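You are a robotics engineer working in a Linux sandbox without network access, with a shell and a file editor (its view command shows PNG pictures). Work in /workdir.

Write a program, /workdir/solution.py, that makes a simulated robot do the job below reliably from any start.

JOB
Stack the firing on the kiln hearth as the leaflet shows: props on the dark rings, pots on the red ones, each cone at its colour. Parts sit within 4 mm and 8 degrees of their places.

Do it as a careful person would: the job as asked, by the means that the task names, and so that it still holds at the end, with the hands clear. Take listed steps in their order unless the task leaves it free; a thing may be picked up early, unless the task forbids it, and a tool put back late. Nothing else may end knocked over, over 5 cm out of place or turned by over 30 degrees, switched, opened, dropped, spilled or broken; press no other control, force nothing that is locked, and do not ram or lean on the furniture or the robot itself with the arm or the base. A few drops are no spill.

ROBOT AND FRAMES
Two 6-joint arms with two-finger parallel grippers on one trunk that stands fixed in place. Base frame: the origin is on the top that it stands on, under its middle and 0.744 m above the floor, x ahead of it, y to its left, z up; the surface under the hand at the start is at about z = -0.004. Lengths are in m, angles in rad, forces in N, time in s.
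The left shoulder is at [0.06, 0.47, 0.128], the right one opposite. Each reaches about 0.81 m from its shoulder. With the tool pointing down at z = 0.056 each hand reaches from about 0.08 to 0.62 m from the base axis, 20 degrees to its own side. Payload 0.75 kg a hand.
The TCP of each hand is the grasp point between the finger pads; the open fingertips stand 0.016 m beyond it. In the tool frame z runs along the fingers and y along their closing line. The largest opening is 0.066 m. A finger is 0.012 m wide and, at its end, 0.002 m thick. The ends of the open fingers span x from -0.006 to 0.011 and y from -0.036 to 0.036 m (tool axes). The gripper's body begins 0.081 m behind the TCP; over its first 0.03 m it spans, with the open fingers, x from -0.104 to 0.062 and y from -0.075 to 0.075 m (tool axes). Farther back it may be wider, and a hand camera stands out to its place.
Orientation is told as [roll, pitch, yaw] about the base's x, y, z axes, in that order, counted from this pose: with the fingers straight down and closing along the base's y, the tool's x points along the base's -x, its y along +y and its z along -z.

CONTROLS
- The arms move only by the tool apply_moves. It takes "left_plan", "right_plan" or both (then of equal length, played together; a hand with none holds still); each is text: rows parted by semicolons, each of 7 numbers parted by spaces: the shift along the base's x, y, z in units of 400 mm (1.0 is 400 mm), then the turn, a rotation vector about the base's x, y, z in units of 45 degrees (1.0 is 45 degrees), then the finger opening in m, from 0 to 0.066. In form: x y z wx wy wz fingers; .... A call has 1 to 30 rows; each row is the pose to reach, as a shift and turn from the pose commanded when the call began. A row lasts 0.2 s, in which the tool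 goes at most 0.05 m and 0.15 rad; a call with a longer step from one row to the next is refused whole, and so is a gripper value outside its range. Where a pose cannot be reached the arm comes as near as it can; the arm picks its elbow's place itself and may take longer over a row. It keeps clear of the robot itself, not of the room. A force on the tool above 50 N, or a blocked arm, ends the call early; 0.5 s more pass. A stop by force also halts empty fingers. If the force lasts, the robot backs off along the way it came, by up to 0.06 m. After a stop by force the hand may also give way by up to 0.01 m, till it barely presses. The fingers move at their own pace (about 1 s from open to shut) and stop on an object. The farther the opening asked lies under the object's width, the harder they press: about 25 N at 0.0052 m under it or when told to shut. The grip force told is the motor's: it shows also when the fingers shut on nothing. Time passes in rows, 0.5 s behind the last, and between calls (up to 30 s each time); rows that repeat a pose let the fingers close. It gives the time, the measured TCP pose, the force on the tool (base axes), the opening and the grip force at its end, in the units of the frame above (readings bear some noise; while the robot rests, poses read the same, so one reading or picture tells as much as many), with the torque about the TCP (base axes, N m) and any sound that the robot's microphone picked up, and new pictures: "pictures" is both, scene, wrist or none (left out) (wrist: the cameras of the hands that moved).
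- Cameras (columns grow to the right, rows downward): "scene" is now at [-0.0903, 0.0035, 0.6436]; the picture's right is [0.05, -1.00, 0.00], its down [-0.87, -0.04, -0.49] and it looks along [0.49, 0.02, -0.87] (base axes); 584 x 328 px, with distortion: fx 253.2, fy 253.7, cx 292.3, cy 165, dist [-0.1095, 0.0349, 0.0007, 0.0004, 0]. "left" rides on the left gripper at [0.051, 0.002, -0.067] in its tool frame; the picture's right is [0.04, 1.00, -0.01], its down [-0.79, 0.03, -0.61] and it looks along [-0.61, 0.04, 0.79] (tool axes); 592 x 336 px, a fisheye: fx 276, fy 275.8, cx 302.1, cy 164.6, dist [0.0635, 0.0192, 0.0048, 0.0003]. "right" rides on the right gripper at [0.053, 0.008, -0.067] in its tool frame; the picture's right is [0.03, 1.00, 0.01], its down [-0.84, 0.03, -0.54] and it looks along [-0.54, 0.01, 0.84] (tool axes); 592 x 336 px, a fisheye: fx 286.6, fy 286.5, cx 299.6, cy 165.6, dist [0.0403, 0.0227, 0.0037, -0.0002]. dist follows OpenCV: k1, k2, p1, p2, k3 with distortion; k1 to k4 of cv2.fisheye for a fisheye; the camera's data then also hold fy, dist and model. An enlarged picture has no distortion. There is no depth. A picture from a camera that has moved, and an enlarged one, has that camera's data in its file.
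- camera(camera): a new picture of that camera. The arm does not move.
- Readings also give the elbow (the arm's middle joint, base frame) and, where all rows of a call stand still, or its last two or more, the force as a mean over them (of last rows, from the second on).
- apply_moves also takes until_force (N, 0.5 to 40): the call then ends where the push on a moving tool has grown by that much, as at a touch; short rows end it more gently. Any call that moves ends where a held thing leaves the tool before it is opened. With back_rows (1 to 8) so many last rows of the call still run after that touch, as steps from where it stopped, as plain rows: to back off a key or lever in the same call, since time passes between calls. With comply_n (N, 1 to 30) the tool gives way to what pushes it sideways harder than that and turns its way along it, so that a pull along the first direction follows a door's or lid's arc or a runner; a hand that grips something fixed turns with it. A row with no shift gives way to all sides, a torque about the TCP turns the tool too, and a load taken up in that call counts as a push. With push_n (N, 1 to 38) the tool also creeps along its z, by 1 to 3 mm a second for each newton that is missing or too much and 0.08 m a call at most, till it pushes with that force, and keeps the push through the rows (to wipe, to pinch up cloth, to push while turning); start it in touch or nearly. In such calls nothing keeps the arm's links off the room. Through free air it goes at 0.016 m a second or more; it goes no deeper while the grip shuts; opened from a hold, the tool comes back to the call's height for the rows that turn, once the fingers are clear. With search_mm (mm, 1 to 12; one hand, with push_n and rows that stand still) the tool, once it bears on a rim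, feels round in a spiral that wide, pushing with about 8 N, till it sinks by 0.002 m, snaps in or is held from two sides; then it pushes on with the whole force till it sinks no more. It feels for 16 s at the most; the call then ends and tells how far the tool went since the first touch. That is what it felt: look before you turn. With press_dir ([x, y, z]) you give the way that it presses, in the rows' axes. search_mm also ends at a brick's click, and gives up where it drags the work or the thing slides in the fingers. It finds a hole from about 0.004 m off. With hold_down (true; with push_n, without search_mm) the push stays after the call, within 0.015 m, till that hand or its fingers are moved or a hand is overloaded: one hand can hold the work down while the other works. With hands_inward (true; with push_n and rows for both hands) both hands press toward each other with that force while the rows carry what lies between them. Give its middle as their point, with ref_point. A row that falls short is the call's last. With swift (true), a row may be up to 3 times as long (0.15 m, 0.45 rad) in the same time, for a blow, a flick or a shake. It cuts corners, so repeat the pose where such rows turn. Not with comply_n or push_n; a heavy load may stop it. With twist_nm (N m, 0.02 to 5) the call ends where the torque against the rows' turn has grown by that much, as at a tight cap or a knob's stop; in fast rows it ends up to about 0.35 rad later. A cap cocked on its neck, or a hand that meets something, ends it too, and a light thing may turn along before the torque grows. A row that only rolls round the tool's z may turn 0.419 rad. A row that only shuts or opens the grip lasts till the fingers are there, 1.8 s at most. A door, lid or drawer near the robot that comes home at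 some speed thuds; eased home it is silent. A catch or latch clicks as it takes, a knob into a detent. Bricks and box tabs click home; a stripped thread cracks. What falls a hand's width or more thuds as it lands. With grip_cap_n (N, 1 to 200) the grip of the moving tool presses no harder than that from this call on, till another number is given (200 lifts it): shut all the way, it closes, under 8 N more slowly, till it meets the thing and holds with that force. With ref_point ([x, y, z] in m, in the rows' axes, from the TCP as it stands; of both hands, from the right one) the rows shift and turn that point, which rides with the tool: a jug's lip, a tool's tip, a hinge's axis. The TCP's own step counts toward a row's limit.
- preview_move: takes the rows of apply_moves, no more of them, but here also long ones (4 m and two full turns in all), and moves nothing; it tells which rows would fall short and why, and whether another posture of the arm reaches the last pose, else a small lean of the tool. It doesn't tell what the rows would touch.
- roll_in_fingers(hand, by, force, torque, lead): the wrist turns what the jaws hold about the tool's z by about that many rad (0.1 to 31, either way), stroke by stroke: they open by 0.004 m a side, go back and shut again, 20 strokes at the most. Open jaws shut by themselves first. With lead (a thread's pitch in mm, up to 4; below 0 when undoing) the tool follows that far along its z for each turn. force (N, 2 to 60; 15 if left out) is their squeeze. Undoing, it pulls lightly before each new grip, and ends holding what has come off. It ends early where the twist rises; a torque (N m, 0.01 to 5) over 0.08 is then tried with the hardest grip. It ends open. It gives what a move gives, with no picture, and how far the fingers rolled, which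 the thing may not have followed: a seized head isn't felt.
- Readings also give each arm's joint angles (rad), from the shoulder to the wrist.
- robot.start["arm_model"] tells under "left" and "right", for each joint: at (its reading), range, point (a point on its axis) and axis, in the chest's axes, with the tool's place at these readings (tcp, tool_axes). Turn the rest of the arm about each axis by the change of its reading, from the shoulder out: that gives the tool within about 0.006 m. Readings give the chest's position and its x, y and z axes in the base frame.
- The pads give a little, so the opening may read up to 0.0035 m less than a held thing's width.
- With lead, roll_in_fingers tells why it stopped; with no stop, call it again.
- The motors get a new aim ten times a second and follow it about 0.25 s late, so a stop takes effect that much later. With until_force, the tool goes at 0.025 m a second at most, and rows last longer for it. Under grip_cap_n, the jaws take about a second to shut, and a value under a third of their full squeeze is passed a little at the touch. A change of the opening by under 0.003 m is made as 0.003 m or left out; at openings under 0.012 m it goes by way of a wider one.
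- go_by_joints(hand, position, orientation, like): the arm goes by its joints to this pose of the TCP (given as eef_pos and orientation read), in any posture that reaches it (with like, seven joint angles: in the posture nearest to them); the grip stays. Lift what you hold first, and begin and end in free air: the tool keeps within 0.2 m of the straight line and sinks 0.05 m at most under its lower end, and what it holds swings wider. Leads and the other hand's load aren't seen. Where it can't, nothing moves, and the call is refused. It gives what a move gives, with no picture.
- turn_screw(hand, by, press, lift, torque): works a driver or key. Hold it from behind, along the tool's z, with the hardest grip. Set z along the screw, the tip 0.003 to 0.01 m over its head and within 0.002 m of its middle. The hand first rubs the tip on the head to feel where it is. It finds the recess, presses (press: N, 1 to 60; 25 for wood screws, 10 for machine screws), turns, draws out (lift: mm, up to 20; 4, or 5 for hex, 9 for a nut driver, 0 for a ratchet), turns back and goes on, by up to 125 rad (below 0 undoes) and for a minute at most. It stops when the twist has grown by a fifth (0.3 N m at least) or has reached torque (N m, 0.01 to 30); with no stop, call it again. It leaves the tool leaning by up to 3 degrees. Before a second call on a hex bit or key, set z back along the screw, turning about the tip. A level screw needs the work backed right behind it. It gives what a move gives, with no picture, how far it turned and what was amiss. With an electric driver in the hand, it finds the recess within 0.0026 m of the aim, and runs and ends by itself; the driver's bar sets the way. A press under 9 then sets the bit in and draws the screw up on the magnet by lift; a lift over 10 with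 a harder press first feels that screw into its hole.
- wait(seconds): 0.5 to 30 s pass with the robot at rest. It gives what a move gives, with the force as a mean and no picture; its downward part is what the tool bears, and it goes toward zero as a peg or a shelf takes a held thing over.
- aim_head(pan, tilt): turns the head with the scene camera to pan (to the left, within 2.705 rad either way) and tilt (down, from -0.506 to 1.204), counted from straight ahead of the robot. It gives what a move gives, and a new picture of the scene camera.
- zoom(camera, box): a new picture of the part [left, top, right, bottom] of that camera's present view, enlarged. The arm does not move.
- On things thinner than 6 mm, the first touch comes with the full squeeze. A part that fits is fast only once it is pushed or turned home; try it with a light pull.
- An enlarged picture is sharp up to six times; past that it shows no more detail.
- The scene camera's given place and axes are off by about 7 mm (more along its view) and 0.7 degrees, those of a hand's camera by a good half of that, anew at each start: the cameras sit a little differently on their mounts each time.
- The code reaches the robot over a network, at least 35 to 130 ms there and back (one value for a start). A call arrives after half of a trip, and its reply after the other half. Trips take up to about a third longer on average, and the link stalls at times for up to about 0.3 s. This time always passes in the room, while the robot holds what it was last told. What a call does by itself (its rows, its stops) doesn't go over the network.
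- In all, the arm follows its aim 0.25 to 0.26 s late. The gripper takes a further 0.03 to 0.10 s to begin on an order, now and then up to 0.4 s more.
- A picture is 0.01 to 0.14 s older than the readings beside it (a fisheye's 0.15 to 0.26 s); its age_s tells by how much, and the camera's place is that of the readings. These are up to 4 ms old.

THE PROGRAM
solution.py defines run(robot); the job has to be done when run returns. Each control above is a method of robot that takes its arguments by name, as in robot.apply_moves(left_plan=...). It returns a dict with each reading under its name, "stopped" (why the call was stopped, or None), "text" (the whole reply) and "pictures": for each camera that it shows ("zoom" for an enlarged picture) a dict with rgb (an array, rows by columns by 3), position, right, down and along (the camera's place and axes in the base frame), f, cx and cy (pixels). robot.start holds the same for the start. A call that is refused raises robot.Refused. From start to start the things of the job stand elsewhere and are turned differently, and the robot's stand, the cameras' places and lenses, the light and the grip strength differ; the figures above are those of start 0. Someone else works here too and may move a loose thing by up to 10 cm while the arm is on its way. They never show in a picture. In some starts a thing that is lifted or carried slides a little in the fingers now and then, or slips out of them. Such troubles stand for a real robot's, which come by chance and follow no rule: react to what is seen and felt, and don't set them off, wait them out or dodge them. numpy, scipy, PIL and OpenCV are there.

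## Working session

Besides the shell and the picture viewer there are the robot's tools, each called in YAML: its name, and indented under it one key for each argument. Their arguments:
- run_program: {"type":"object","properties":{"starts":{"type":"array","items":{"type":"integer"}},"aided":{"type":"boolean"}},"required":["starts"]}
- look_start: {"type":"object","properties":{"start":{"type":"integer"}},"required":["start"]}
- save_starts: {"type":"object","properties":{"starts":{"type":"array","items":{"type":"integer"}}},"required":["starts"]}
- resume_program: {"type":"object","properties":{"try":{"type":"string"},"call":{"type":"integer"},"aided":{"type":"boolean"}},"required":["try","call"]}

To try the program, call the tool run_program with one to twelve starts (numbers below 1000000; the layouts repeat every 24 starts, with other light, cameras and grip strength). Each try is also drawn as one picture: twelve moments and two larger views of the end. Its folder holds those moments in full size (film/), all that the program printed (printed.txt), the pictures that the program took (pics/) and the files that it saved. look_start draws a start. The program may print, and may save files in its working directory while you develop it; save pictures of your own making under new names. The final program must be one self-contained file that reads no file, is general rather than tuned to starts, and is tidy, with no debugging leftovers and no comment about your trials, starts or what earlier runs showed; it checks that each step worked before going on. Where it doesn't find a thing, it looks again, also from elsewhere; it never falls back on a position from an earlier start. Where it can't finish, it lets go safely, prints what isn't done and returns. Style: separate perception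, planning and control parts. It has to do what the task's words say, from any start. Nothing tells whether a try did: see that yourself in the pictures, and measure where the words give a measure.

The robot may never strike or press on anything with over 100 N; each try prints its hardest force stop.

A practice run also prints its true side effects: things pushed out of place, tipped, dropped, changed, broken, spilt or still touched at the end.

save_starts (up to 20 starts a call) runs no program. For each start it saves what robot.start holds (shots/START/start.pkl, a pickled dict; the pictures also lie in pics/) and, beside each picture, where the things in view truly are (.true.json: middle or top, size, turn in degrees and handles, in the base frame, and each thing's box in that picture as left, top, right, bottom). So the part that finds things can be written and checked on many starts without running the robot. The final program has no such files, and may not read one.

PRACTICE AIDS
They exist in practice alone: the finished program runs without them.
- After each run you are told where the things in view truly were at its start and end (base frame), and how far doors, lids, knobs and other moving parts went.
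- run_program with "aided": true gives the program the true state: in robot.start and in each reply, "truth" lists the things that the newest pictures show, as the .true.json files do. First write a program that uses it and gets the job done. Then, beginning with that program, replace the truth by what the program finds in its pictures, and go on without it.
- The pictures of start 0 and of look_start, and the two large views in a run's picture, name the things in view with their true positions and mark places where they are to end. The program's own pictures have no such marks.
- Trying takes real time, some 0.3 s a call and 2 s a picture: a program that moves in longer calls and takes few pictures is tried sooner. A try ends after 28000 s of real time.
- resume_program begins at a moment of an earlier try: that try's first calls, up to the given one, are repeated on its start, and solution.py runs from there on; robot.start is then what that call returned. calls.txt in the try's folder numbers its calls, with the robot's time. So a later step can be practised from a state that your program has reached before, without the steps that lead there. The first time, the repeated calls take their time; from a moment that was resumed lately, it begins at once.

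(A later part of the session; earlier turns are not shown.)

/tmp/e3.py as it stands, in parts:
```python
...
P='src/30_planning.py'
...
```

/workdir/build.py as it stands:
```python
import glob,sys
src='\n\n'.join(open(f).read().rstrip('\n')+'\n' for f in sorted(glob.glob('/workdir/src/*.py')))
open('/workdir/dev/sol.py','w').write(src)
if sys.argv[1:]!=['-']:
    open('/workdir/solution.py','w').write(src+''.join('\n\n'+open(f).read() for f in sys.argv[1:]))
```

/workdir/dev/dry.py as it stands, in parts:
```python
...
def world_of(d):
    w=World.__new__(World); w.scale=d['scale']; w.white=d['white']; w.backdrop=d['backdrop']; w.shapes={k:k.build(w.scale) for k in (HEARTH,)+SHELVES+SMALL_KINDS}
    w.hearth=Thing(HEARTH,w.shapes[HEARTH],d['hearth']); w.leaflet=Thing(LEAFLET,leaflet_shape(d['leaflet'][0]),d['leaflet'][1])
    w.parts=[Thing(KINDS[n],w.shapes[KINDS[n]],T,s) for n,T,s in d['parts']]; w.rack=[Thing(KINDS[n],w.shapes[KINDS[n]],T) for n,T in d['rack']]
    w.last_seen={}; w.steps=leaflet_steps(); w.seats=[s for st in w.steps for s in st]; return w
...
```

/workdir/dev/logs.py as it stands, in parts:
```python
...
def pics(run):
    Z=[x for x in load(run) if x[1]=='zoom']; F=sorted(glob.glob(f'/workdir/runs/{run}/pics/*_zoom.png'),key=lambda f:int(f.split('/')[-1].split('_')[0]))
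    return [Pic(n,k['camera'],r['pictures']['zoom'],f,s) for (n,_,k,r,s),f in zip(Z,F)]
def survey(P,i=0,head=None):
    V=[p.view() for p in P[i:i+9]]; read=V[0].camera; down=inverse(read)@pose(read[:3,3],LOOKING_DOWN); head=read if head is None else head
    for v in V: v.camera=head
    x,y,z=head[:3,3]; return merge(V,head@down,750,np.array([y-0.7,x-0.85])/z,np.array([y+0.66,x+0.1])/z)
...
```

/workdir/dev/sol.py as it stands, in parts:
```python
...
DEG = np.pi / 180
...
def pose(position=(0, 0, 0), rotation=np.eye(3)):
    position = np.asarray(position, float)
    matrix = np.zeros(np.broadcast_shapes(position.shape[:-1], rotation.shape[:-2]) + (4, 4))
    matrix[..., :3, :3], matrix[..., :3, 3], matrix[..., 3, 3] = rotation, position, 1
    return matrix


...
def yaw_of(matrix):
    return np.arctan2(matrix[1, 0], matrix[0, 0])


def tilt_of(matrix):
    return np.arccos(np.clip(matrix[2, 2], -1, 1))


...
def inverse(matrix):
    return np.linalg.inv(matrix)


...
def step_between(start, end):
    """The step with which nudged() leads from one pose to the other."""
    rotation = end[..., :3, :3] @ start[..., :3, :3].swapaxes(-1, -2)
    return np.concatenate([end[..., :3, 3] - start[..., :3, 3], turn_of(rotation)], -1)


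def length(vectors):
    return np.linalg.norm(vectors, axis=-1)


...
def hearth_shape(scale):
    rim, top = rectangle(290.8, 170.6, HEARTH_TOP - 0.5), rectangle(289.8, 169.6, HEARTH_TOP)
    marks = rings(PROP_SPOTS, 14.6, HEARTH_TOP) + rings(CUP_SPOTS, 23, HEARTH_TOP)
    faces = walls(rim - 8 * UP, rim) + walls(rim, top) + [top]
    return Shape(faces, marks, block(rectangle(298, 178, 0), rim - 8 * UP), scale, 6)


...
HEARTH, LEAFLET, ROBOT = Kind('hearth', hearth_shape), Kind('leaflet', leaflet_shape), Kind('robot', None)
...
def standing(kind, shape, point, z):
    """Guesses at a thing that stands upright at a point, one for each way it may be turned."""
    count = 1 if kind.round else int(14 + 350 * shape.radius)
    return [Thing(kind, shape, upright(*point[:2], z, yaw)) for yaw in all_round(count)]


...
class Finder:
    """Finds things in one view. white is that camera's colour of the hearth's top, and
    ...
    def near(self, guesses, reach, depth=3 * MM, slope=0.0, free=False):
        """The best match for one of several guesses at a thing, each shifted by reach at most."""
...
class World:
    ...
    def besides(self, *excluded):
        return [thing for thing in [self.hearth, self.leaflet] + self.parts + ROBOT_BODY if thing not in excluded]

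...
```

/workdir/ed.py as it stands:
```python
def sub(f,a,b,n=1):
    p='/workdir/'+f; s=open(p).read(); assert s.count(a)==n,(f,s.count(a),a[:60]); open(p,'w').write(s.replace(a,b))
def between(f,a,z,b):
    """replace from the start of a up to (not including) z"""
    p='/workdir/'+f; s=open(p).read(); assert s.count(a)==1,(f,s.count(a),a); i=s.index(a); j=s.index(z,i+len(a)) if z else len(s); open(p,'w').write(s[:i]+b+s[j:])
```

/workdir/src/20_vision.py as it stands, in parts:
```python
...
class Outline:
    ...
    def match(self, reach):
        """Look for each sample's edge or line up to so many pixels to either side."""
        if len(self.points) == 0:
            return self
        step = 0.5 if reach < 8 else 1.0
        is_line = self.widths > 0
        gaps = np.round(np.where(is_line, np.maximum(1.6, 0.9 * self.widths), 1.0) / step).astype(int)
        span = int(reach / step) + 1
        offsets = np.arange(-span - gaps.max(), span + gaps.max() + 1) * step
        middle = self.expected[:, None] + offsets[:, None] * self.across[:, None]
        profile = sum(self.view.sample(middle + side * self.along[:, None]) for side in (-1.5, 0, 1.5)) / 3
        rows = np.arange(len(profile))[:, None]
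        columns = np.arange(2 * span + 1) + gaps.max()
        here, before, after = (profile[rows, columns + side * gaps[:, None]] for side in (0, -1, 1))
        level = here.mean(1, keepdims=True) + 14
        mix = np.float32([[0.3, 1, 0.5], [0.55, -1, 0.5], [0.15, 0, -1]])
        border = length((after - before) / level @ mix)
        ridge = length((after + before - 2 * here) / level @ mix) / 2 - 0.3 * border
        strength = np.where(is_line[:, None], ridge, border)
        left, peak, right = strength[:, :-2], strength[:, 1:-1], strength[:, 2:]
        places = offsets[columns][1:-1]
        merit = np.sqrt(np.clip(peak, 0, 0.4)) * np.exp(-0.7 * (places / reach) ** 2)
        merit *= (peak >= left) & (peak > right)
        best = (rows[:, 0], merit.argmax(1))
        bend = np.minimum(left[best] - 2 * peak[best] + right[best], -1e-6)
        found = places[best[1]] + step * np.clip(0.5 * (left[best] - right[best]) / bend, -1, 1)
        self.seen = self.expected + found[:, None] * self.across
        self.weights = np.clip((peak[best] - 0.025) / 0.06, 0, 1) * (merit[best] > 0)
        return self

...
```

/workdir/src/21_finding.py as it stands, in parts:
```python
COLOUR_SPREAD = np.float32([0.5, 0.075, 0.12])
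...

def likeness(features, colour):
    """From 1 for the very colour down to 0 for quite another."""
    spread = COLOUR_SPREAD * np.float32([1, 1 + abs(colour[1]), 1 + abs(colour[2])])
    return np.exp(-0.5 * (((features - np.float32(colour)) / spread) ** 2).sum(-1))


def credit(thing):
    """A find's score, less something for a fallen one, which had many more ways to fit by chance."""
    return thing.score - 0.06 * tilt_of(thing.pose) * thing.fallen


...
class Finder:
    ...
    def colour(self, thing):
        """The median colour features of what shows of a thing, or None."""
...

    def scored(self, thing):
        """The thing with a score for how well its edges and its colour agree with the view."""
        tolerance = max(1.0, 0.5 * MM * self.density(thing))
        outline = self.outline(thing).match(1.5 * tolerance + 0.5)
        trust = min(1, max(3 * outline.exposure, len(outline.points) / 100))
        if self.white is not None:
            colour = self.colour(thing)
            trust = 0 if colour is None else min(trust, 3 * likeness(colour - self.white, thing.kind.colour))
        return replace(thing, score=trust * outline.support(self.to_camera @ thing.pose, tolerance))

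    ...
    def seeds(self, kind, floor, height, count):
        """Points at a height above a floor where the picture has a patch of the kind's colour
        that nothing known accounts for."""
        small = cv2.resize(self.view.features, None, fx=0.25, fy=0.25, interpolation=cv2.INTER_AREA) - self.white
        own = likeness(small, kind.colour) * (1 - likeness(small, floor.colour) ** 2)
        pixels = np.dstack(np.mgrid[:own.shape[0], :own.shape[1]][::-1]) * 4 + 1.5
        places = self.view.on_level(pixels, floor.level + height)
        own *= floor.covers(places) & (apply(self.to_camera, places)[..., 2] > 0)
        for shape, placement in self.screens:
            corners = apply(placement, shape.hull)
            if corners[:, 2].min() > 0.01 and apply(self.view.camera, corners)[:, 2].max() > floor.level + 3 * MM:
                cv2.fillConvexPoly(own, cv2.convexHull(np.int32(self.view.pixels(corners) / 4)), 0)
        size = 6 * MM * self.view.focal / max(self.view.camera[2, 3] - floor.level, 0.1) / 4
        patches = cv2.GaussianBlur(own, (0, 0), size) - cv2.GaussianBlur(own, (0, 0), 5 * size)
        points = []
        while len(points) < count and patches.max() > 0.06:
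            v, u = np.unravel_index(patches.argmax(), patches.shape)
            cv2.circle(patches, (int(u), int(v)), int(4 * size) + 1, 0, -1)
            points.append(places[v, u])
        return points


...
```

run_program:
  starts: [72,75,77,80]
  aided: true

```text
start 72: the program ran to its end; ended at 1180 s after 783 calls; force stops 0; side effects: none; picture: runs/025_start72/film.png
truly, at the start (base frame, m): short prop middle [0.198, 0.061, 0.02], turned 98.0 degrees; short prop middle [0.236, 0.036, 0.02], turned -59.0 degrees; short prop middle [0.118, 0.022, 0.02], turned -133.0 degrees; tall prop middle [0.442, -0.166, 0.028], turned -154.0 degrees; tall prop middle [0.474, -0.128, 0.028], turned -32.0 degrees; tall prop middle [0.099, -0.026, 0.028], turned -21.0 degrees; beige kiln shelf middle [0.278, 0.381, 0.014], turned -83.0 degrees; grey kiln shelf middle [0.434, 0.373, 0.014], turned -83.0 degrees; tasting cup middle [0.503, -0.066, 0.015], turned 156.0 degrees; tasting cup middle [0.534, -0.202, 0.015], turned 167.0 degrees; tasting cup middle [0.068, -0.137, 0.015], turned 74.0 degrees; tasting cup middle [0.25, -0.086, 0.015], turned 20.0 degrees; bud vase middle [0.157, 0.332, 0.023], turned -69.0 degrees; bud vase middle [0.503, -0.336, 0.023], turned -155.0 degrees; salt jar middle [0.355, -0.283, 0.014], turned 102.0 degrees; salt jar lid middle [0.294, -0.169, 0.009], turned 72.0 degrees
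truly, at the end (base frame, m): short prop middle [0.407, 0.169, 0.063], turned 83.0 degrees; short prop middle [0.321, 0.167, 0.063], turned 25.0 degrees; short prop middle [0.371, -0.03, 0.063], turned -43.0 degrees; tall prop middle [0.32, 0.166, 0.128], turned -174.0 degrees; tall prop middle [0.372, -0.031, 0.128], turned -23.0 degrees; beige kiln shelf middle [0.367, 0.069, 0.092], turned -88.0 degrees; grey kiln shelf middle [0.368, 0.069, 0.165], turned -88.0 degrees; tasting cup middle [0.333, 0.032, 0.058], turned 132.0 degrees; tasting cup middle [0.333, 0.105, 0.058], turned 170.0 degrees; tasting cup middle [0.405, 0.033, 0.058], turned -36.0 degrees; tasting cup middle [0.401, 0.106, 0.058], turned -31.0 degrees; bud vase middle [0.365, 0.13, 0.124], turned -96.0 degrees; bud vase middle [0.371, 0.008, 0.123], turned 116.0 degrees; salt jar middle [0.371, -0.003, 0.188], turned 73.0 degrees; salt jar lid middle [0.371, -0.004, 0.213], turned 6.0 degrees; cone plaque middle [0.366, 0.146, 0.176], turned -88.0 degrees
Setback: dropped on purpose.
Setback: dropped on purpose.
Setback: no purple cone can be taken to its place.
Setback: no purple cone can be taken to its place.
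Setback: no purple cone can be taken to its place.
Setback: no purple cone can be taken to its place.
Setback: no purple cone can be taken to its place.
Stopped, as the same step has failed again and again. Not in place: purple cone, yellow cone
calls 783 cpu 218

start 75: the program ran to its end; ended at 1512 s after 981 calls; force stops 0; side effects: none; picture: runs/025_start75/film.png
truly, at the start (base frame, m): short prop middle [0.128, -0.113, 0.015], turned 52.0 degrees; short prop middle [0.193, 0.076, 0.015], turned -155.0 degrees; short prop middle [0.167, -0.031, 0.015], turned -67.0 degrees; tall prop middle [0.243, -0.05, 0.022], turned -127.0 degrees; tall prop middle [0.141, 0.101, 0.022], turned 117.0 degrees; tall prop middle [0.26, -0.198, 0.022], turned -124.0 degrees; beige kiln shelf middle [0.245, 0.298, 0.007], turned -90.0 degrees; grey kiln shelf middle [0.424, 0.276, 0.006], turned -101.0 degrees; tasting cup middle [0.413, -0.205, 0.011], turned 0.0 degrees; tasting cup middle [0.112, -0.332, 0.011], turned 71.0 degrees; tasting cup middle [0.417, -0.269, 0.011], turned -15.0 degrees; tasting cup middle [0.298, -0.435, 0.011], turned -119.0 degrees; bud vase middle [0.502, -0.304, 0.018], turned -90.0 degrees; bud vase middle [0.254, 0.01, 0.018], turned -1.0 degrees; salt jar middle [0.309, -0.273, 0.01], turned -95.0 degrees; salt jar lid middle [0.502, -0.181, 0.004], turned 60.0 degrees
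truly, at the end (base frame, m): short prop middle [0.381, -0.107, 0.056], turned 105.0 degrees; short prop middle [0.361, 0.09, 0.056], turned 177.0 degrees; short prop middle [0.442, 0.081, 0.056], turned -88.0 degrees; tall prop middle [0.443, 0.079, 0.118], turned -95.0 degrees; tall prop middle [0.362, 0.088, 0.118], turned 133.0 degrees; tall prop middle [0.382, -0.106, 0.118], turned -131.0 degrees; beige kiln shelf middle [0.392, -0.011, 0.083], turned -96.0 degrees; grey kiln shelf middle [0.391, -0.01, 0.153], turned -96.0 degrees; tasting cup middle [0.421, -0.05, 0.051], turned -36.0 degrees; tasting cup middle [0.428, 0.021, 0.051], turned -78.0 degrees; tasting cup middle [0.355, -0.044, 0.051], turned -152.0 degrees; tasting cup middle [0.363, 0.027, 0.051], turned 85.0 degrees; bud vase middle [0.385, -0.069, 0.114], turned -36.0 degrees; bud vase middle [0.399, 0.049, 0.114], turned 68.0 degrees; salt jar middle [0.385, -0.078, 0.175], turned -129.0 degrees; salt jar lid middle [0.385, -0.078, 0.199], turned 24.0 degrees
Setback: dropped on purpose.
Setback: dropped on purpose.
The firing is stacked.
calls 981 cpu 284

start 77: the program ran to its end; ended at 1308 s after 857 calls; force stops 0; side effects: none; picture: runs/025_start77/film.png
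truly, at the start (base frame, m): short prop middle [0.237, -0.11, 0.015], turned 113.0 degrees; short prop middle [0.148, 0.172, 0.015], turned -39.0 degrees; short prop middle [0.257, 0.199, 0.015], turned 14.0 degrees; tall prop middle [0.225, 0.113, 0.023], turned -113.0 degrees; tall prop middle [0.223, -0.003, 0.023], turned -93.0 degrees; tall prop middle [0.4, -0.201, 0.023], turned -54.0 degrees; beige kiln shelf middle [0.421, 0.353, 0.01], turned 79.0 degrees; grey kiln shelf middle [0.245, 0.41, 0.01], turned 92.0 degrees; tasting cup middle [0.326, -0.229, 0.01], turned -72.0 degrees; tasting cup middle [0.175, -0.027, 0.01], turned -148.0 degrees; tasting cup middle [0.437, -0.319, 0.01], turned 24.0 degrees; tasting cup middle [0.483, -0.378, 0.01], turned -13.0 degrees; bud vase middle [0.577, -0.425, 0.018], turned 94.0 degrees; bud vase middle [0.627, -0.277, 0.018], turned -131.0 degrees; salt jar middle [0.215, -0.457, 0.009], turned 109.0 degrees; salt jar lid middle [0.5, -0.001, 0.004], turned -169.0 degrees
truly, at the end (base frame, m): short prop middle [0.364, -0.066, 0.057], turned 132.0 degrees; short prop middle [0.32, 0.132, 0.057], turned -8.0 degrees; short prop middle [0.404, 0.13, 0.057], turned 30.0 degrees; tall prop middle [0.405, 0.131, 0.121], turned -128.0 degrees; tall prop middle [0.32, 0.13, 0.121], turned -115.0 degrees; tall prop middle [0.363, -0.065, 0.121], turned -13.0 degrees; beige kiln shelf middle [0.363, 0.033, 0.085], turned -90.0 degrees; grey kiln shelf middle [0.362, 0.033, 0.157], turned -90.0 degrees; tasting cup middle [0.329, -0.005, 0.053], turned -139.0 degrees; tasting cup middle [0.398, 0.069, 0.053], turned 130.0 degrees; tasting cup middle [0.329, 0.068, 0.053], turned 81.0 degrees; tasting cup middle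 [0.398, -0.005, 0.053], turned 63.0 degrees; bud vase middle [0.363, -0.028, 0.117], turned 64.0 degrees; bud vase middle [0.364, 0.092, 0.117], turned -25.0 degrees; salt jar middle [0.363, -0.038, 0.18], turned 26.0 degrees; salt jar lid middle [0.361, -0.039, 0.204], turned -168.0 degrees
Setback: dropped on purpose.
Setback: dropped on purpose.
Setback: dropped on purpose.
The firing is stacked.
calls 857 cpu 182

start 80: the program ran to its end; ended at 563 s after 256 calls; force stops 0; side effects: none; picture: runs/025_start80/film.png
truly, at the start (base frame, m): short prop middle [0.225, 0.037, 0.018], turned -102.0 degrees; short prop middle [0.099, 0.062, 0.018], turned 50.0 degrees; short prop middle [0.113, 0.015, 0.018], turned 88.0 degrees; tall prop middle [0.188, -0.168, 0.025], turned 33.0 degrees; tall prop middle [0.249, -0.166, 0.025], turned -125.0 degrees; tall prop middle [0.221, -0.251, 0.025], turned -144.0 degrees; beige kiln shelf middle [0.423, 0.279, 0.012], turned -85.0 degrees; grey kiln shelf middle [0.259, 0.282, 0.012], turned -98.0 degrees; tasting cup middle [0.47, -0.374, 0.013], turned -12.0 degrees; tasting cup middle [0.343, -0.321, 0.013], turned -4.0 degrees; tasting cup middle [0.29, -0.441, 0.013], turned 165.0 degrees; tasting cup middle [0.416, -0.494, 0.013], turned 63.0 degrees; bud vase middle [0.378, -0.376, 0.021], turned -169.0 degrees; bud vase middle [0.428, -0.293, 0.021], turned -70.0 degrees; salt jar middle [0.253, -0.061, 0.012], turned -85.0 degrees; salt jar lid middle [0.161, -0.338, 0.007], turned -123.0 degrees
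truly, at the end (base frame, m): short prop middle [0.225, 0.037, 0.018], turned -102.0 degrees; short prop middle [0.099, 0.062, 0.018], turned 50.0 degrees; short prop middle [0.113, 0.015, 0.018], turned 88.0 degrees; tall prop middle [0.188, -0.168, 0.025], turned 33.0 degrees; tall prop middle [0.249, -0.166, 0.025], turned -125.0 degrees; tall prop middle [0.221, -0.251, 0.025], turned -144.0 degrees; beige kiln shelf middle [0.423, 0.279, 0.012], turned -85.0 degrees; grey kiln shelf middle [0.259, 0.282, 0.012], turned -98.0 degrees; tasting cup middle [0.47, -0.374, 0.013], turned -12.0 degrees; tasting cup middle [0.343, -0.321, 0.013], turned -4.0 degrees; tasting cup middle [0.29, -0.441, 0.013], turned 165.0 degrees; tasting cup middle [0.416, -0.494, 0.013], turned 63.0 degrees; bud vase middle [0.378, -0.376, 0.021], turned -169.0 degrees; bud vase middle [0.428, -0.293, 0.021], turned -70.0 degrees; salt jar middle [0.253, -0.061, 0.012], turned -85.0 degrees; salt jar lid middle [0.161, -0.338, 0.007], turned -123.0 degrees
Setback: the right camera does not make out the hearth.
Setback: the right camera does not make out the hearth.
Setback: the right camera does not make out the hearth.
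Setback: the right camera does not make out the hearth.
Setback: the right camera does not make out the hearth.
Setback: the right camera does not make out the hearth.
Stopped, as the same step has failed again and again. Not in place: short prop, short prop, short prop, cup, cup, cup, cup, beige shelf, tall prop, tall prop, tall prop, vase, vase, grey shelf, jar, cone holder, lid, orange cone, purple cone, yellow cone
calls 256 cpu 1084
```

```bash
cd /workdir && cat /tmp/b.txt | tail -1; head -34 runs/025_start80/notes.txt | cut -c1-150 | grep -v glide; grep -E "cam |mount" runs/025_start80/notes.txt | sed -n 15,28p; grep -E "DROP|STOCK|MOVE.*cone" runs/025_start72/notes.txt | cut -c1-200
```

```text
8 hearth 0.406 -0.128 yaw -89 [7, 7] 25 []
[13 t4 c443] WORLD missing ['grey shelf', 'cup', 'vase', 'lid', 'tall prop', 'purple cone']
[17 t40 c443]   cam 0.70 [ 0.1 -5.4  1.8] [-0.1 -0.9 -2. ]
[17 t40 c443]   mount [1.56 1.78 4.27]
[19 t44 c443]   cam 0.37 [-13.5  -7.1   1.4] [ 0.3 -1.9  0.5]
[19 t44 c443]   mount [1.53 1.84 4.09]
[21 t47 c443]   cam 0.77 [ 1.4 -5.1  4.5] [ 0.6 -1.5 -1.9]
[21 t47 c443]   mount [1.59 1.84 4.13]
[23 t51 c444]   cam 0.38 [-20.5 -11.9  -9.1] [ 1.2 -5.6  0.1]
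[23 t51 c444]   mount [1.56 1.88 4.01]
[25 t54 c444]   cam 0.57 [ -4.5  -6.  -10.2] [ 0.8 -2.4 -2. ]
[25 t54 c444]   mount [1.54 1.93 4.02]
[27 t56 c444]   cam 0.68 [ -3.5  -3.5 -13.2] [ 0.5 -2.4 -2.4]
[27 t56 c444]   mount [1.59 1.86 4.01]
[29 t60 c445]   cam 0.81 [-3.2 -5.3  1.9] [ 0.  -0.8 -2.2]
[29 t60 c445]   mount [1.59 1.82 4.2 ]
[33 t71 c445]   cam 0.80 [-1.4  8.5 -0.1] [-0.7 -0.4  2.5]
[33 t71 c445]   mount [ 2.75  0.46 -2.71]
[35 t74 c445]   cam 0.45 [ 12.7  -4.6 -14.7] [0.4 0.1 3.6]
[35 t74 c445]   mount [ 2.73  0.47 -2.7 ]
[37 t78 c446]   cam 0.55 [ 12.2  -1.8 -19.4] [ 0.1 -3.7  4.2]
[37 t78 c446]   mount [ 2.72  0.48 -2.76]
[39 t82 c446]   cam 0.53 [16.2 -6.6 -3.6] [-0.   0.8  5. ]
[33 t71 c445]   cam 0.80 [-1.4  8.5 -0.1] [-0.7 -0.4  2.5]
[33 t71 c445]   mount [ 2.75  0.46 -2.71]
[35 t74 c445]   cam 0.45 [ 12.7  -4.6 -14.7] [0.4 0.1 3.6]
[35 t74 c445]   mount [ 2.73  0.47 -2.7 ]
[37 t78 c446]   cam 0.55 [ 12.2  -1.8 -19.4] [ 0.1 -3.7  4.2]
[37 t78 c446]   mount [ 2.72  0.48 -2.76]
[39 t82 c446]   cam 0.53 [16.2 -6.6 -3.6] [-0.   0.8  5. ]
[39 t82 c446]   mount [ 2.74  0.48 -2.76]
[41 t85 c446]   cam 0.55 [  1.6 -19.9  -6.1] [ 2.2 -1.7  6. ]
[41 t85 c446]   mount [ 2.75  0.5  -2.78]
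[43 t87 c446]   cam 0.88 [ 6.1 -1.3 -2.6] [-2.  -1.3  2.4]
[43 t87 c447]   mount [ 2.73  0.5  -2.76]
[45 t92 c447]   cam 0.51 [ -4.4  -6.  -13.5] [ 0.2 -2.   2.8]
[45 t92 c447]   mount [ 2.71  0.43 -2.61]
[481 t761 c140] MOVE cone holder right ASIDE cost 6.8 lean 0 from [ 433.5 -297.4   -4. ] yaw -171 tilt 0 to [150.  60.  -4.] yaw -90 tilt 0
[509 t809 c142] MOVE cone holder left seat cost 3.4 lean 0 from [149.7  59.7  -4. ] yaw -90 tilt 0 to [367.8 146.3 170.6] yaw -88 tilt 0
[578 t904 c148] MOVE orange cone right ASIDE cost 13.7 lean -20 from [ 162.7 -345.2   -4. ] yaw -109 tilt 0 to [135. -60.  -4.] yaw -120 tilt 0
[590 t924 c149] DROP orange cone [ 164.4 -344.3   76.2] yaw -109 tilt 0
[605 t932 c165] STOCK missing [] new [('orange cone', '[ 179.8 -287.5    5.5] yaw 109 tilt 96', 0.93)]
[606 t932 c167] MOVE orange cone right ASIDE cost 11.2 lean 60 from [ 179.8 -287.5    5.5] yaw 109 tilt 96 to [326.6  47.5 170.6] yaw 96 tilt 0
[643 t1005 c173] MOVE orange cone left ASIDE cost 8.3 lean -10 from [332.7  51.  170.6] yaw 100 tilt 0 to [150. 120.  -4.] yaw -150 tilt 0
[676 t1057 c174] MOVE orange cone left seat cost 3.5 lean 0 from [148.7 119.4  -4. ] yaw -150 tilt 0 to [400.9 146.6 177.7] yaw -88 tilt 0
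[711 t1105 c176] MOVE purple cone left seat cost 9.2 lean -10 from [233.4 -32.   -4. ] yaw -15 tilt 0 to [369.  145.3 177.7] yaw -88 tilt 0
[724 t1127 c177] DROP purple cone [204.3  60.3 176.3] yaw -14 tilt 1
[739 t1138 c187] STOCK missing [] new [('purple cone', '[264.4 -13.9   3.9] yaw 178 tilt 90', 0.84)]
[750 t1138 c193] STOCK missing [] new []
[761 t1138 c200] STOCK missing [] new []
[772 t1138 c207] STOCK missing [] new []
[783 t1138 c214] STOCK missing [] new []
```

```bash
cd /workdir/dev && cat > t24.py <<'EOF'
from logs import *
run=sys.argv[1]; P=pics(run); v=survey(P); cv2.imwrite('/tmp/s.png',cv2.resize(v.rgb[...,::-1],None,fx=0.6,fy=0.6,interpolation=cv2.INTER_AREA))
for sc in (0.89,0.94,0.99,1.04,1.09):
    h=Finder(v).near(standing(HEARTH,hearth_shape(sc),(0.36,0),0),0.3,0.03,0.02); print(sc,'%.3f'%h.score,h.pose[:3,3],'%.1f %.1f'%(yaw_of(h.pose)/DEG,tilt_of(h.pose)/DEG))
s=P[-1].snap; print(s['scale'],s['hearth'][:3,3],yaw_of(s['hearth'])/DEG,s['white'],s['backdrop'],step_between(v.camera,s['head']))
for n,T,sc in s['parts']: print(n,T[:3,3],'%.0f %.2f'%(tilt_of(T)/DEG,sc))
EOF
python3 t24.py 025_start80
```

```text
0.89 1.000 [ 0.348 -0.054  0.04 ] -89.1 0.3
0.94 1.000 [ 0.373 -0.057  0.007] -89.1 0.3
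0.99 1.000 [ 0.398 -0.06  -0.027] -89.1 0.3
1.04 1.000 [ 0.422 -0.063 -0.061] -89.1 0.2
1.09 0.178 [ 0.282  0.237 -0.003] -179.6 0.8
0.9498923436801818 [ 0.378 -0.057  0.   ] -89.15119086850567 [5.591 0.    0.009] [-0.592  0.284  0.314] [ 0.001 -0.004  0.001  0.006 -0.489 -0.001]
beige shelf [0.423 0.271 0.013] 0 0.95
orange cone [ 0.526 -0.237  0.   ] 0 0.95
short prop [ 0.197 -0.171  0.   ] 0 0.91
short prop [ 0.23  -0.254  0.   ] 0 0.88
short prop [ 0.259 -0.169  0.   ] 0 0.88
yellow cone [ 0.498 -0.327  0.   ] 0 0.83
cone holder [0.207 0.337 0.017] 85 0.74
jar [ 0.255 -0.062  0.   ] 0 0.70
```

View /tmp/s.png

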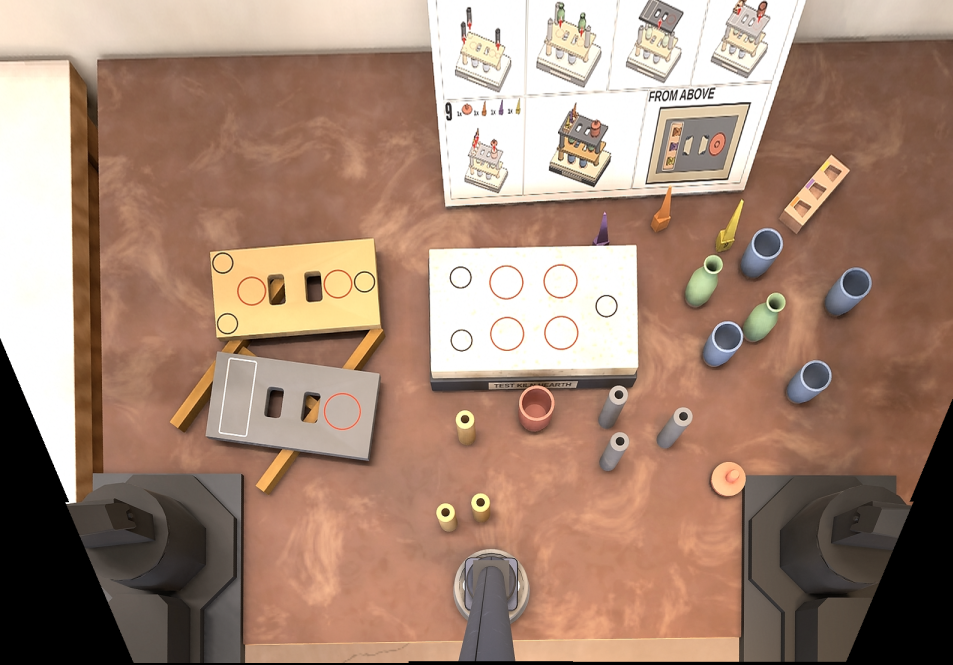

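save_starts:
  starts: [96,97,98,99,100,101,102,103,104,105,106,107,120,121,122,123,124,125,126,80]

```text
shots/96: start.pkl, pics/000_scene.true.json, pics/000_right.true.json, pics/000_left.true.json
shots/97: start.pkl, pics/000_scene.true.json, pics/000_right.true.json, pics/000_left.true.json
shots/98: start.pkl, pics/000_scene.true.json, pics/000_right.true.json, pics/000_left.true.json
shots/99: start.pkl, pics/000_scene.true.json, pics/000_right.true.json, pics/000_left.true.json
shots/100: start.pkl, pics/000_scene.true.json, pics/000_right.true.json, pics/000_left.true.json
shots/101: start.pkl, pics/000_scene.true.json, pics/000_right.true.json, pics/000_left.true.json
shots/102: start.pkl, pics/000_scene.true.json, pics/000_right.true.json, pics/000_left.true.json
shots/103: start.pkl, pics/000_scene.true.json, pics/000_right.true.json, pics/000_left.true.json
shots/104: start.pkl, pics/000_scene.true.json, pics/000_right.true.json, pics/000_left.true.json
shots/105: start.pkl, pics/000_scene.true.json, pics/000_right.true.json, pics/000_left.true.json
shots/106: start.pkl, pics/000_scene.true.json, pics/000_right.true.json, pics/000_left.true.json
shots/107: start.pkl, pics/000_scene.true.json, pics/000_right.true.json, pics/000_left.true.json
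shots/120: start.pkl, pics/000_scene.true.json, pics/000_right.true.json, pics/000_left.true.json
shots/121: start.pkl, pics/000_scene.true.json, pics/000_right.true.json, pics/000_left.true.json
shots/122: start.pkl, pics/000_scene.true.json, pics/000_right.true.json, pics/000_left.true.json
shots/123: start.pkl, pics/000_scene.true.json, pics/000_right.true.json, pics/000_left.true.json
shots/124: start.pkl, pics/000_scene.true.json, pics/000_right.true.json, pics/000_left.true.json
shots/125: start.pkl, pics/000_scene.true.json, pics/000_right.true.json, pics/000_left.true.json
shots/126: start.pkl, pics/000_scene.true.json, pics/000_right.true.json, pics/000_left.true.json
shots/80: start.pkl, pics/000_scene.true.json, pics/000_right.true.json, pics/000_left.true.json
```

```bash
cd /workdir; sed -n 1,60p src/20_vision.py; ls shots | tr '\n' ' '; ls shots/96 shots/96/pics; head -c 600 shots/96/pics/*scene.true.json
```

```text
# ======================================================================================
# Perception: pictures, and shapes fitted to their edges
# ======================================================================================

def colour_features(rgb):
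    """Log brightness and two colour differences, which shadows hardly change."""
    log = np.log(np.asarray(rgb, np.float32) + 14)
    return log @ np.float32([[0.3, 1, 0.5], [0.55, -1, 0.5], [0.15, 0, -1]])


class View:
    """A picture without distortion, and the pose of its camera (x right, y down, z ahead)."""

    def __init__(self, rgb, focal, centre, camera):
        self.rgb, self.focal, self.centre, self.camera = rgb, focal, np.array(centre), camera
        self.size = np.array(rgb.shape[1::-1])
        self.features = colour_features(rgb)
        self.smooth = cv2.GaussianBlur(rgb.astype(np.float32), (0, 0), 0.7)
        self.edge_maps = {}

    def edges(self, shrink):
        if shrink not in self.edge_maps:
            self.edge_maps[shrink] = EdgeMap(self.features, shrink)
        return self.edge_maps[shrink]

    def pixels(self, local):
        """Where points, given in the camera's frame, appear."""
        return local[..., :2] / np.maximum(local[..., 2:], 1e-4) * self.focal + self.centre

    def project(self, points):
        return self.pixels(apply(inverse(self.camera), points))

    def contains(self, pixels, border=2):
        return ((pixels >= border) & (pixels <= self.size - 1 - border)).all(-1)

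    def on_level(self, pixels, z):
        """The points at a height that pixels show."""
        rays = (pixels - self.centre) / self.focal @ self.camera[:3, :2].T + self.camera[:3, 2]
        return self.camera[:3, 3] + rays * (z - self.camera[2, 3]) / rays[..., 2:]

    def sample(self, pixels):
        grid = np.float32(pixels).reshape(len(pixels), -1, 2)
        values = cv2.remap(self.smooth, grid, None, cv2.INTER_LINEAR, borderMode=cv2.BORDER_REPLICATE)
        return values.reshape(pixels.shape[:-1] + (3,))


def hidden(points, shape, placement, slack=0.8 * MM):
    """Which points lie behind a shape; points and placement are in the camera's frame."""
    result = np.zeros(len(points), bool)
    middle = apply(placement, shape.middle)
    near = np.flatnonzero(length(np.cross(unit(points), middle)) < 1.1 * shape.extent)
    if len(near) == 0:
        return result
    a, b, c = np.moveaxis(apply(placement, shape.triangles), 1, 0)
    normals = np.cross(b - a, c - a)
    offsets = (normals * a).sum(1)
    front = offsets < 0
    a, b, c, normals, offsets = a[front], b[front], c[front], normals[front], offsets[front]
    rays = points[near] * (1 - slack / length(points[near]))[:, None]
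    inside = rays @ normals.T < offsets
0 1 10 100 101 102 103 104 105 106 107 11 120 121 122 123 124 125 126 2 3 4 5 6 7 8 80 9 96 97 98 99 shots/96:
pics
start.pkl

shots/96/pics:
000_left.json
000_left.png
000_left.true.json
000_right.json
000_right.png
000_right.true.json
000_scene.json
000_scene.png
000_scene.true.json
{"time_s": 0.0, "things": [{"name": "short prop", "centre": [0.198, 0.061, 0.02], "size": [0.025, 0.025, 0.049], "yaw": 98.0, "tilt": 0, "foot_top_z": [-0.004, 0.044], "box": [260, 208, 273, 227]}, {"name": "short prop", "centre": [0.236, 0.036, 0.02], "size": [0.025, 0.025, 0.049], "yaw": -59.0, "tilt": 0, "foot_top_z": [-0.004, 0.044], "box": [273, 192, 286, 212]}, {"name": "short prop", "centre": [0.118, 0.022, 0.02], "size": [0.025, 0.025, 0.049], "yaw": -133.0, "tilt": 0, "foot_top_z": [-0.004, 0.044], "box": [277, 244, 291, 264]}, {"name": "tall prop", "centre": [0.442, -0.166, 0.028], "
```

save_starts:
  starts: [127,128,129,130,131,144,145,146,147,148,149,150,151,152,153,154,155,168,169,170]

```text
shots/127: start.pkl, pics/000_scene.true.json, pics/000_right.true.json, pics/000_left.true.json
shots/128: start.pkl, pics/000_scene.true.json, pics/000_right.true.json, pics/000_left.true.json
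shots/129: start.pkl, pics/000_scene.true.json, pics/000_right.true.json, pics/000_left.true.json
shots/130: start.pkl, pics/000_scene.true.json, pics/000_right.true.json, pics/000_left.true.json
shots/131: start.pkl, pics/000_scene.true.json, pics/000_right.true.json, pics/000_left.true.json
shots/144: start.pkl, pics/000_scene.true.json, pics/000_right.true.json, pics/000_left.true.json
shots/145: start.pkl, pics/000_scene.true.json, pics/000_right.true.json, pics/000_left.true.json
shots/146: start.pkl, pics/000_scene.true.json, pics/000_right.true.json, pics/000_left.true.json
shots/147: start.pkl, pics/000_scene.true.json, pics/000_right.true.json, pics/000_left.true.json
shots/148: start.pkl, pics/000_scene.true.json, pics/000_right.true.json, pics/000_left.true.json
shots/149: start.pkl, pics/000_scene.true.json, pics/000_right.true.json, pics/000_left.true.json
shots/150: start.pkl, pics/000_scene.true.json, pics/000_right.true.json, pics/000_left.true.json
shots/151: start.pkl, pics/000_scene.true.json, pics/000_right.true.json, pics/000_left.true.json
shots/152: start.pkl, pics/000_scene.true.json, pics/000_right.true.json, pics/000_left.true.json
shots/153: start.pkl, pics/000_scene.true.json, pics/000_right.true.json, pics/000_left.true.json
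shots/154: start.pkl, pics/000_scene.true.json, pics/000_right.true.json, pics/000_left.true.json
shots/155: start.pkl, pics/000_scene.true.json, pics/000_right.true.json, pics/000_left.true.json
shots/168: start.pkl, pics/000_scene.true.json, pics/000_right.true.json, pics/000_left.true.json
shots/169: start.pkl, pics/000_scene.true.json, pics/000_right.true.json, pics/000_left.true.json
shots/170: start.pkl, pics/000_scene.true.json, pics/000_right.true.json, pics/000_left.true.json
```

save_starts:
  starts: [171,172,173,174,175,176,177,178,179,192,193,194,195,196,197,198,199,200,201,202]

```text
shots/171: start.pkl, pics/000_scene.true.json, pics/000_right.true.json, pics/000_left.true.json
shots/172: start.pkl, pics/000_scene.true.json, pics/000_right.true.json, pics/000_left.true.json
shots/173: start.pkl, pics/000_scene.true.json, pics/000_right.true.json, pics/000_left.true.json
shots/174: start.pkl, pics/000_scene.true.json, pics/000_right.true.json, pics/000_left.true.json
shots/175: start.pkl, pics/000_scene.true.json, pics/000_right.true.json, pics/000_left.true.json
shots/176: start.pkl, pics/000_scene.true.json, pics/000_right.true.json, pics/000_left.true.json
shots/177: start.pkl, pics/000_scene.true.json, pics/000_right.true.json, pics/000_left.true.json
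shots/178: start.pkl, pics/000_scene.true.json, pics/000_right.true.json, pics/000_left.true.json
shots/179: start.pkl, pics/000_scene.true.json, pics/000_right.true.json, pics/000_left.true.json
shots/192: start.pkl, pics/000_scene.true.json, pics/000_right.true.json, pics/000_left.true.json
shots/193: start.pkl, pics/000_scene.true.json, pics/000_right.true.json, pics/000_left.true.json
shots/194: start.pkl, pics/000_scene.true.json, pics/000_right.true.json, pics/000_left.true.json
shots/195: start.pkl, pics/000_scene.true.json, pics/000_right.true.json, pics/000_left.true.json
shots/196: start.pkl, pics/000_scene.true.json, pics/000_right.true.json, pics/000_left.true.json
shots/197: start.pkl, pics/000_scene.true.json, pics/000_right.true.json, pics/000_left.true.json
shots/198: start.pkl, pics/000_scene.true.json, pics/000_right.true.json, pics/000_left.true.json
shots/199: start.pkl, pics/000_scene.true.json, pics/000_right.true.json, pics/000_left.true.json
shots/200: start.pkl, pics/000_scene.true.json, pics/000_right.true.json, pics/000_left.true.json
shots/201: start.pkl, pics/000_scene.true.json, pics/000_right.true.json, pics/000_left.true.json
shots/202: start.pkl, pics/000_scene.true.json, pics/000_right.true.json, pics/000_left.true.json
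```

```bash
cd /workdir && cat > dev/t25.py <<'EOF'
import cv2,numpy as np,os
S=sorted(map(int,os.listdir('/workdir/shots'))); T=[]
for s in S:
    im=cv2.imread(f'/workdir/shots/{s}/pics/000_scene.png')[70:290,110:490]; im=cv2.resize(im,(190,110),interpolation=cv2.INTER_AREA); cv2.putText(im,str(s),(2,104),0,0.5,(0,255,0),1); T.append(im)
while len(T)%8: T.append(T[0]*0)
cv2.imwrite('/tmp/s.png',np.vstack([np.hstack(T[i:i+8]) for i in range(0,len(T),8)]))
EOF
python3 dev/t25.py
```

```text
(no output)
```

View /tmp/s.png

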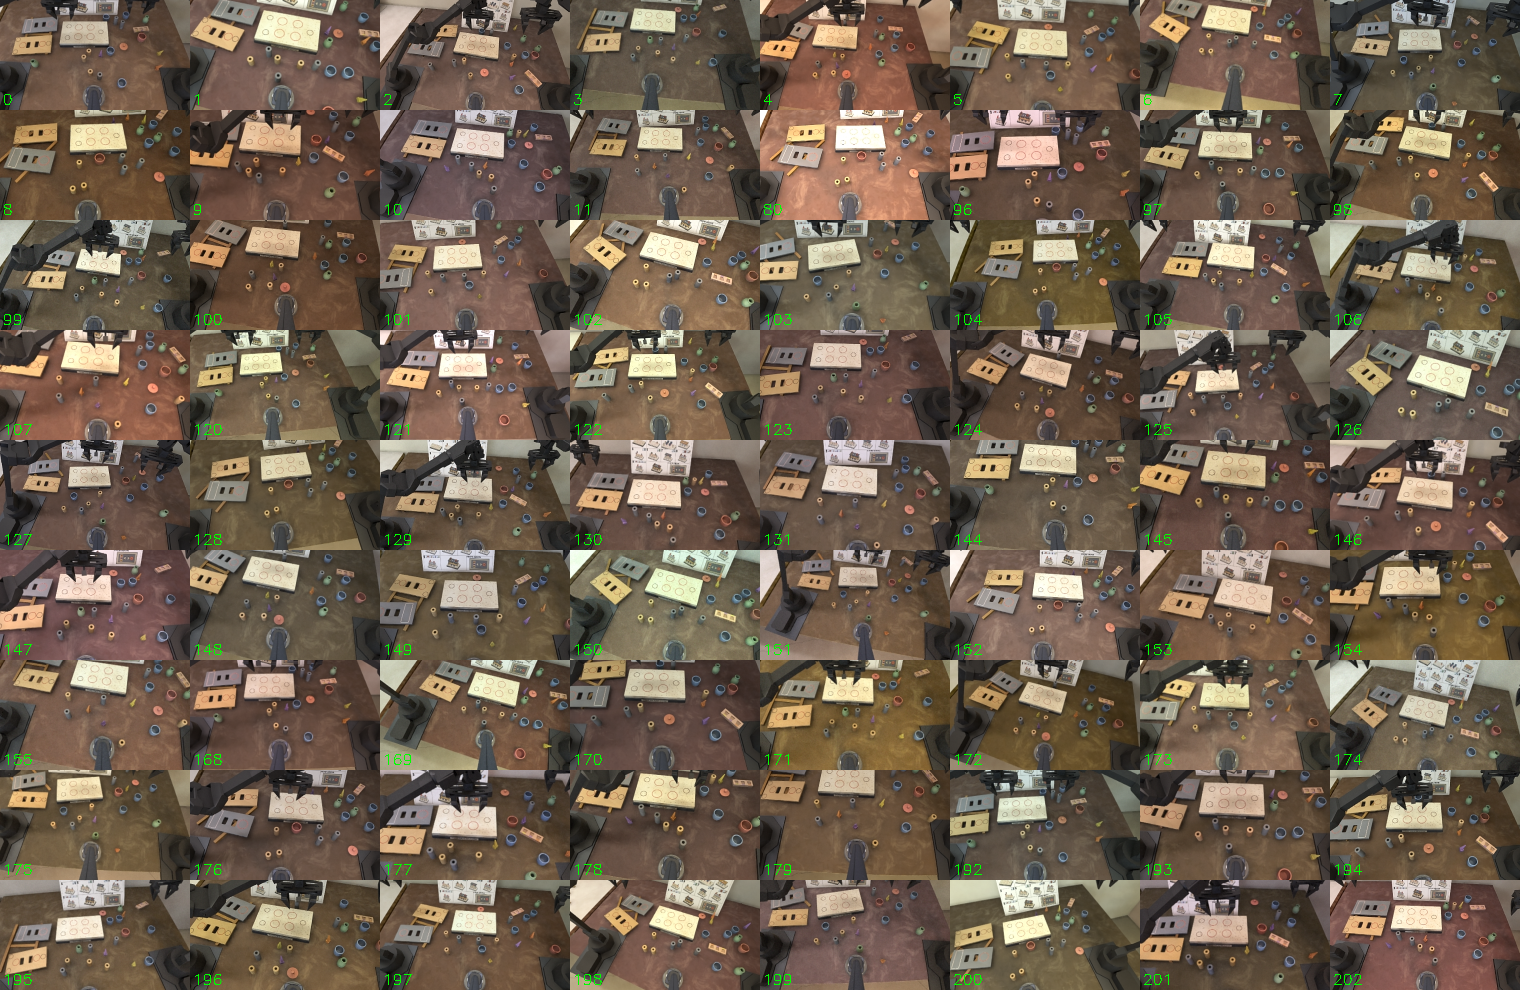

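```bash
cd /workdir && cat > /tmp/e5.py <<'EOF'
import sys; sys.path.insert(0,'/workdir')
from ed import *
between('src/20_vision.py',"def colour_features(rgb):","class View:",'''COLOUR_MIX, BLACK_LEVEL = np.float32([[0.3, 1, 0.5], [0.55, -1, 0.5], [0.15, 0, -1]]), 14


def colour_features(rgb):
    """Log brightness and two colour differences, which shadows hardly change."""
    return np.log(np.asarray(rgb, np.float32) + BLACK_LEVEL) @ COLOUR_MIX


def rgb_of(features):
    return np.exp(features @ inverse(COLOUR_MIX)) - BLACK_LEVEL


''')
between('src/20_vision.py',"        level = here.mean(1, keepdims=True) + 14","        strength = np.where(is_line",'''        level = here.mean(1, keepdims=True) + BLACK_LEVEL
        border = length((after - before) / level @ COLOUR_MIX)
        ridge = length((after + before - 2 * here) / level @ COLOUR_MIX) / 2 - 0.3 * border
''')
F='src/21_finding.py'
between(F,"def likeness(features, colour):","def credit(","")
sub(F,'''    def scored(self, thing):''','''    def light(self, things):
        """This view's white, judged by known things; overexposed channels do not count."""
        pairs = [(self.colour(thing), thing.kind.colour) for thing in things]
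        seen, own = np.array([pair for pair in pairs if pair[0] is not None]).swapaxes(0, 1)
        channels = np.ma.masked_where(rgb_of(seen) > 246, (seen - own) @ inverse(COLOUR_MIX))
        return np.ma.median(channels, 0).filled(np.log(300)) @ COLOUR_MIX

    def likeness(self, features, colour):
        """From 1 for the very colour, as this view would show it, down to 0 for quite another."""
        expected = colour_features(rgb_of(self.white + colour).clip(0, 255))
        spread = COLOUR_SPREAD * np.float32([1, 1 + abs(colour[1]), 1 + abs(colour[2])])
        return np.exp(-0.5 * (((features - expected) / spread) ** 2).sum(-1))

    def scored(self, thing):''')
sub(F,"3 * likeness(colour - self.white, thing.kind.colour)","3 * self.likeness(colour, thing.kind.colour)")
sub(F,"interpolation=cv2.INTER_AREA) - self.white\n        own = likeness(small, kind.colour) * (1 - likeness(small, floor.colour) ** 2)",
      "interpolation=cv2.INTER_AREA)\n        own = self.likeness(small, kind.colour) * (1 - self.likeness(small, floor.colour) ** 2)")
EOF
python3 /tmp/e5.py && python3 build.py - && cd dev && cat > t26.py <<'EOF'
"""colours of all things in the first survey of each run, and in the calibration views"""
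from logs import *
out={}
runs={r.split('_start')[1]:os.path.basename(r) for r in sorted(glob.glob('/workdir/runs/0*_start*')) if os.path.exists(r+'/notes.txt') and int(os.path.basename(r)[:3])>=17 and 'calibrated' in open(r+'/notes.txt').read()}
for s,run in runs.items():
    P=pics(run); i=next(i for i,p in enumerate(P) if p.cam!='scene'); sn=P[i].snap
    if 'backdrop' not in sn: sn['backdrop']=0
    w=world_of(sn); v=survey(P,0,sn['head']); rows=[]
    for t in [w.hearth]+w.parts:
        c=Finder(v,None,w.besides(t)).colour(t)
        if c is not None and t.score>0.7 or t is w.hearth: rows.append((t.kind.name,c))
    out[s]=rows; print(s,len(rows),rgb_of(rows[0][1]).round(),end='; ')
pickle.dump(out,open('/tmp/cols.pkl','wb'))
EOF
python3 t26.py
```

```text
0 21 [212. 201. 180.]; 1 21 [245. 242. 202.]; 11 21 [229. 219. 183.]; 2 21 [228. 205. 173.]; 3 21 [226. 228. 191.]; 4 21 [253. 216. 166.]; 5 21 [233. 223. 181.]; 9 21 [239. 199. 158.]; 6 21 [251. 239. 187.]; 8 21 [244. 230. 179.]; 26 21 [248. 219. 188.]; 29 21 [214. 212. 185.]; 30 21 [249. 229. 194.]; 31 21 [225. 215. 178.]; 32 21 [242. 221. 205.]; 34 21 [222. 216. 186.]; 35 21 [252. 217. 193.]; 48 20 [253. 249. 239.]; 49 21 [254. 248. 211.]; 51 21 [245. 229. 193.]; 52 21 [232. 223. 195.]; 57 21 [235. 207. 190.]; 72 21 [250. 250. 232.]; 75 21 [235. 221. 206.]; 77 21 [251. 232. 210.]; 
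```

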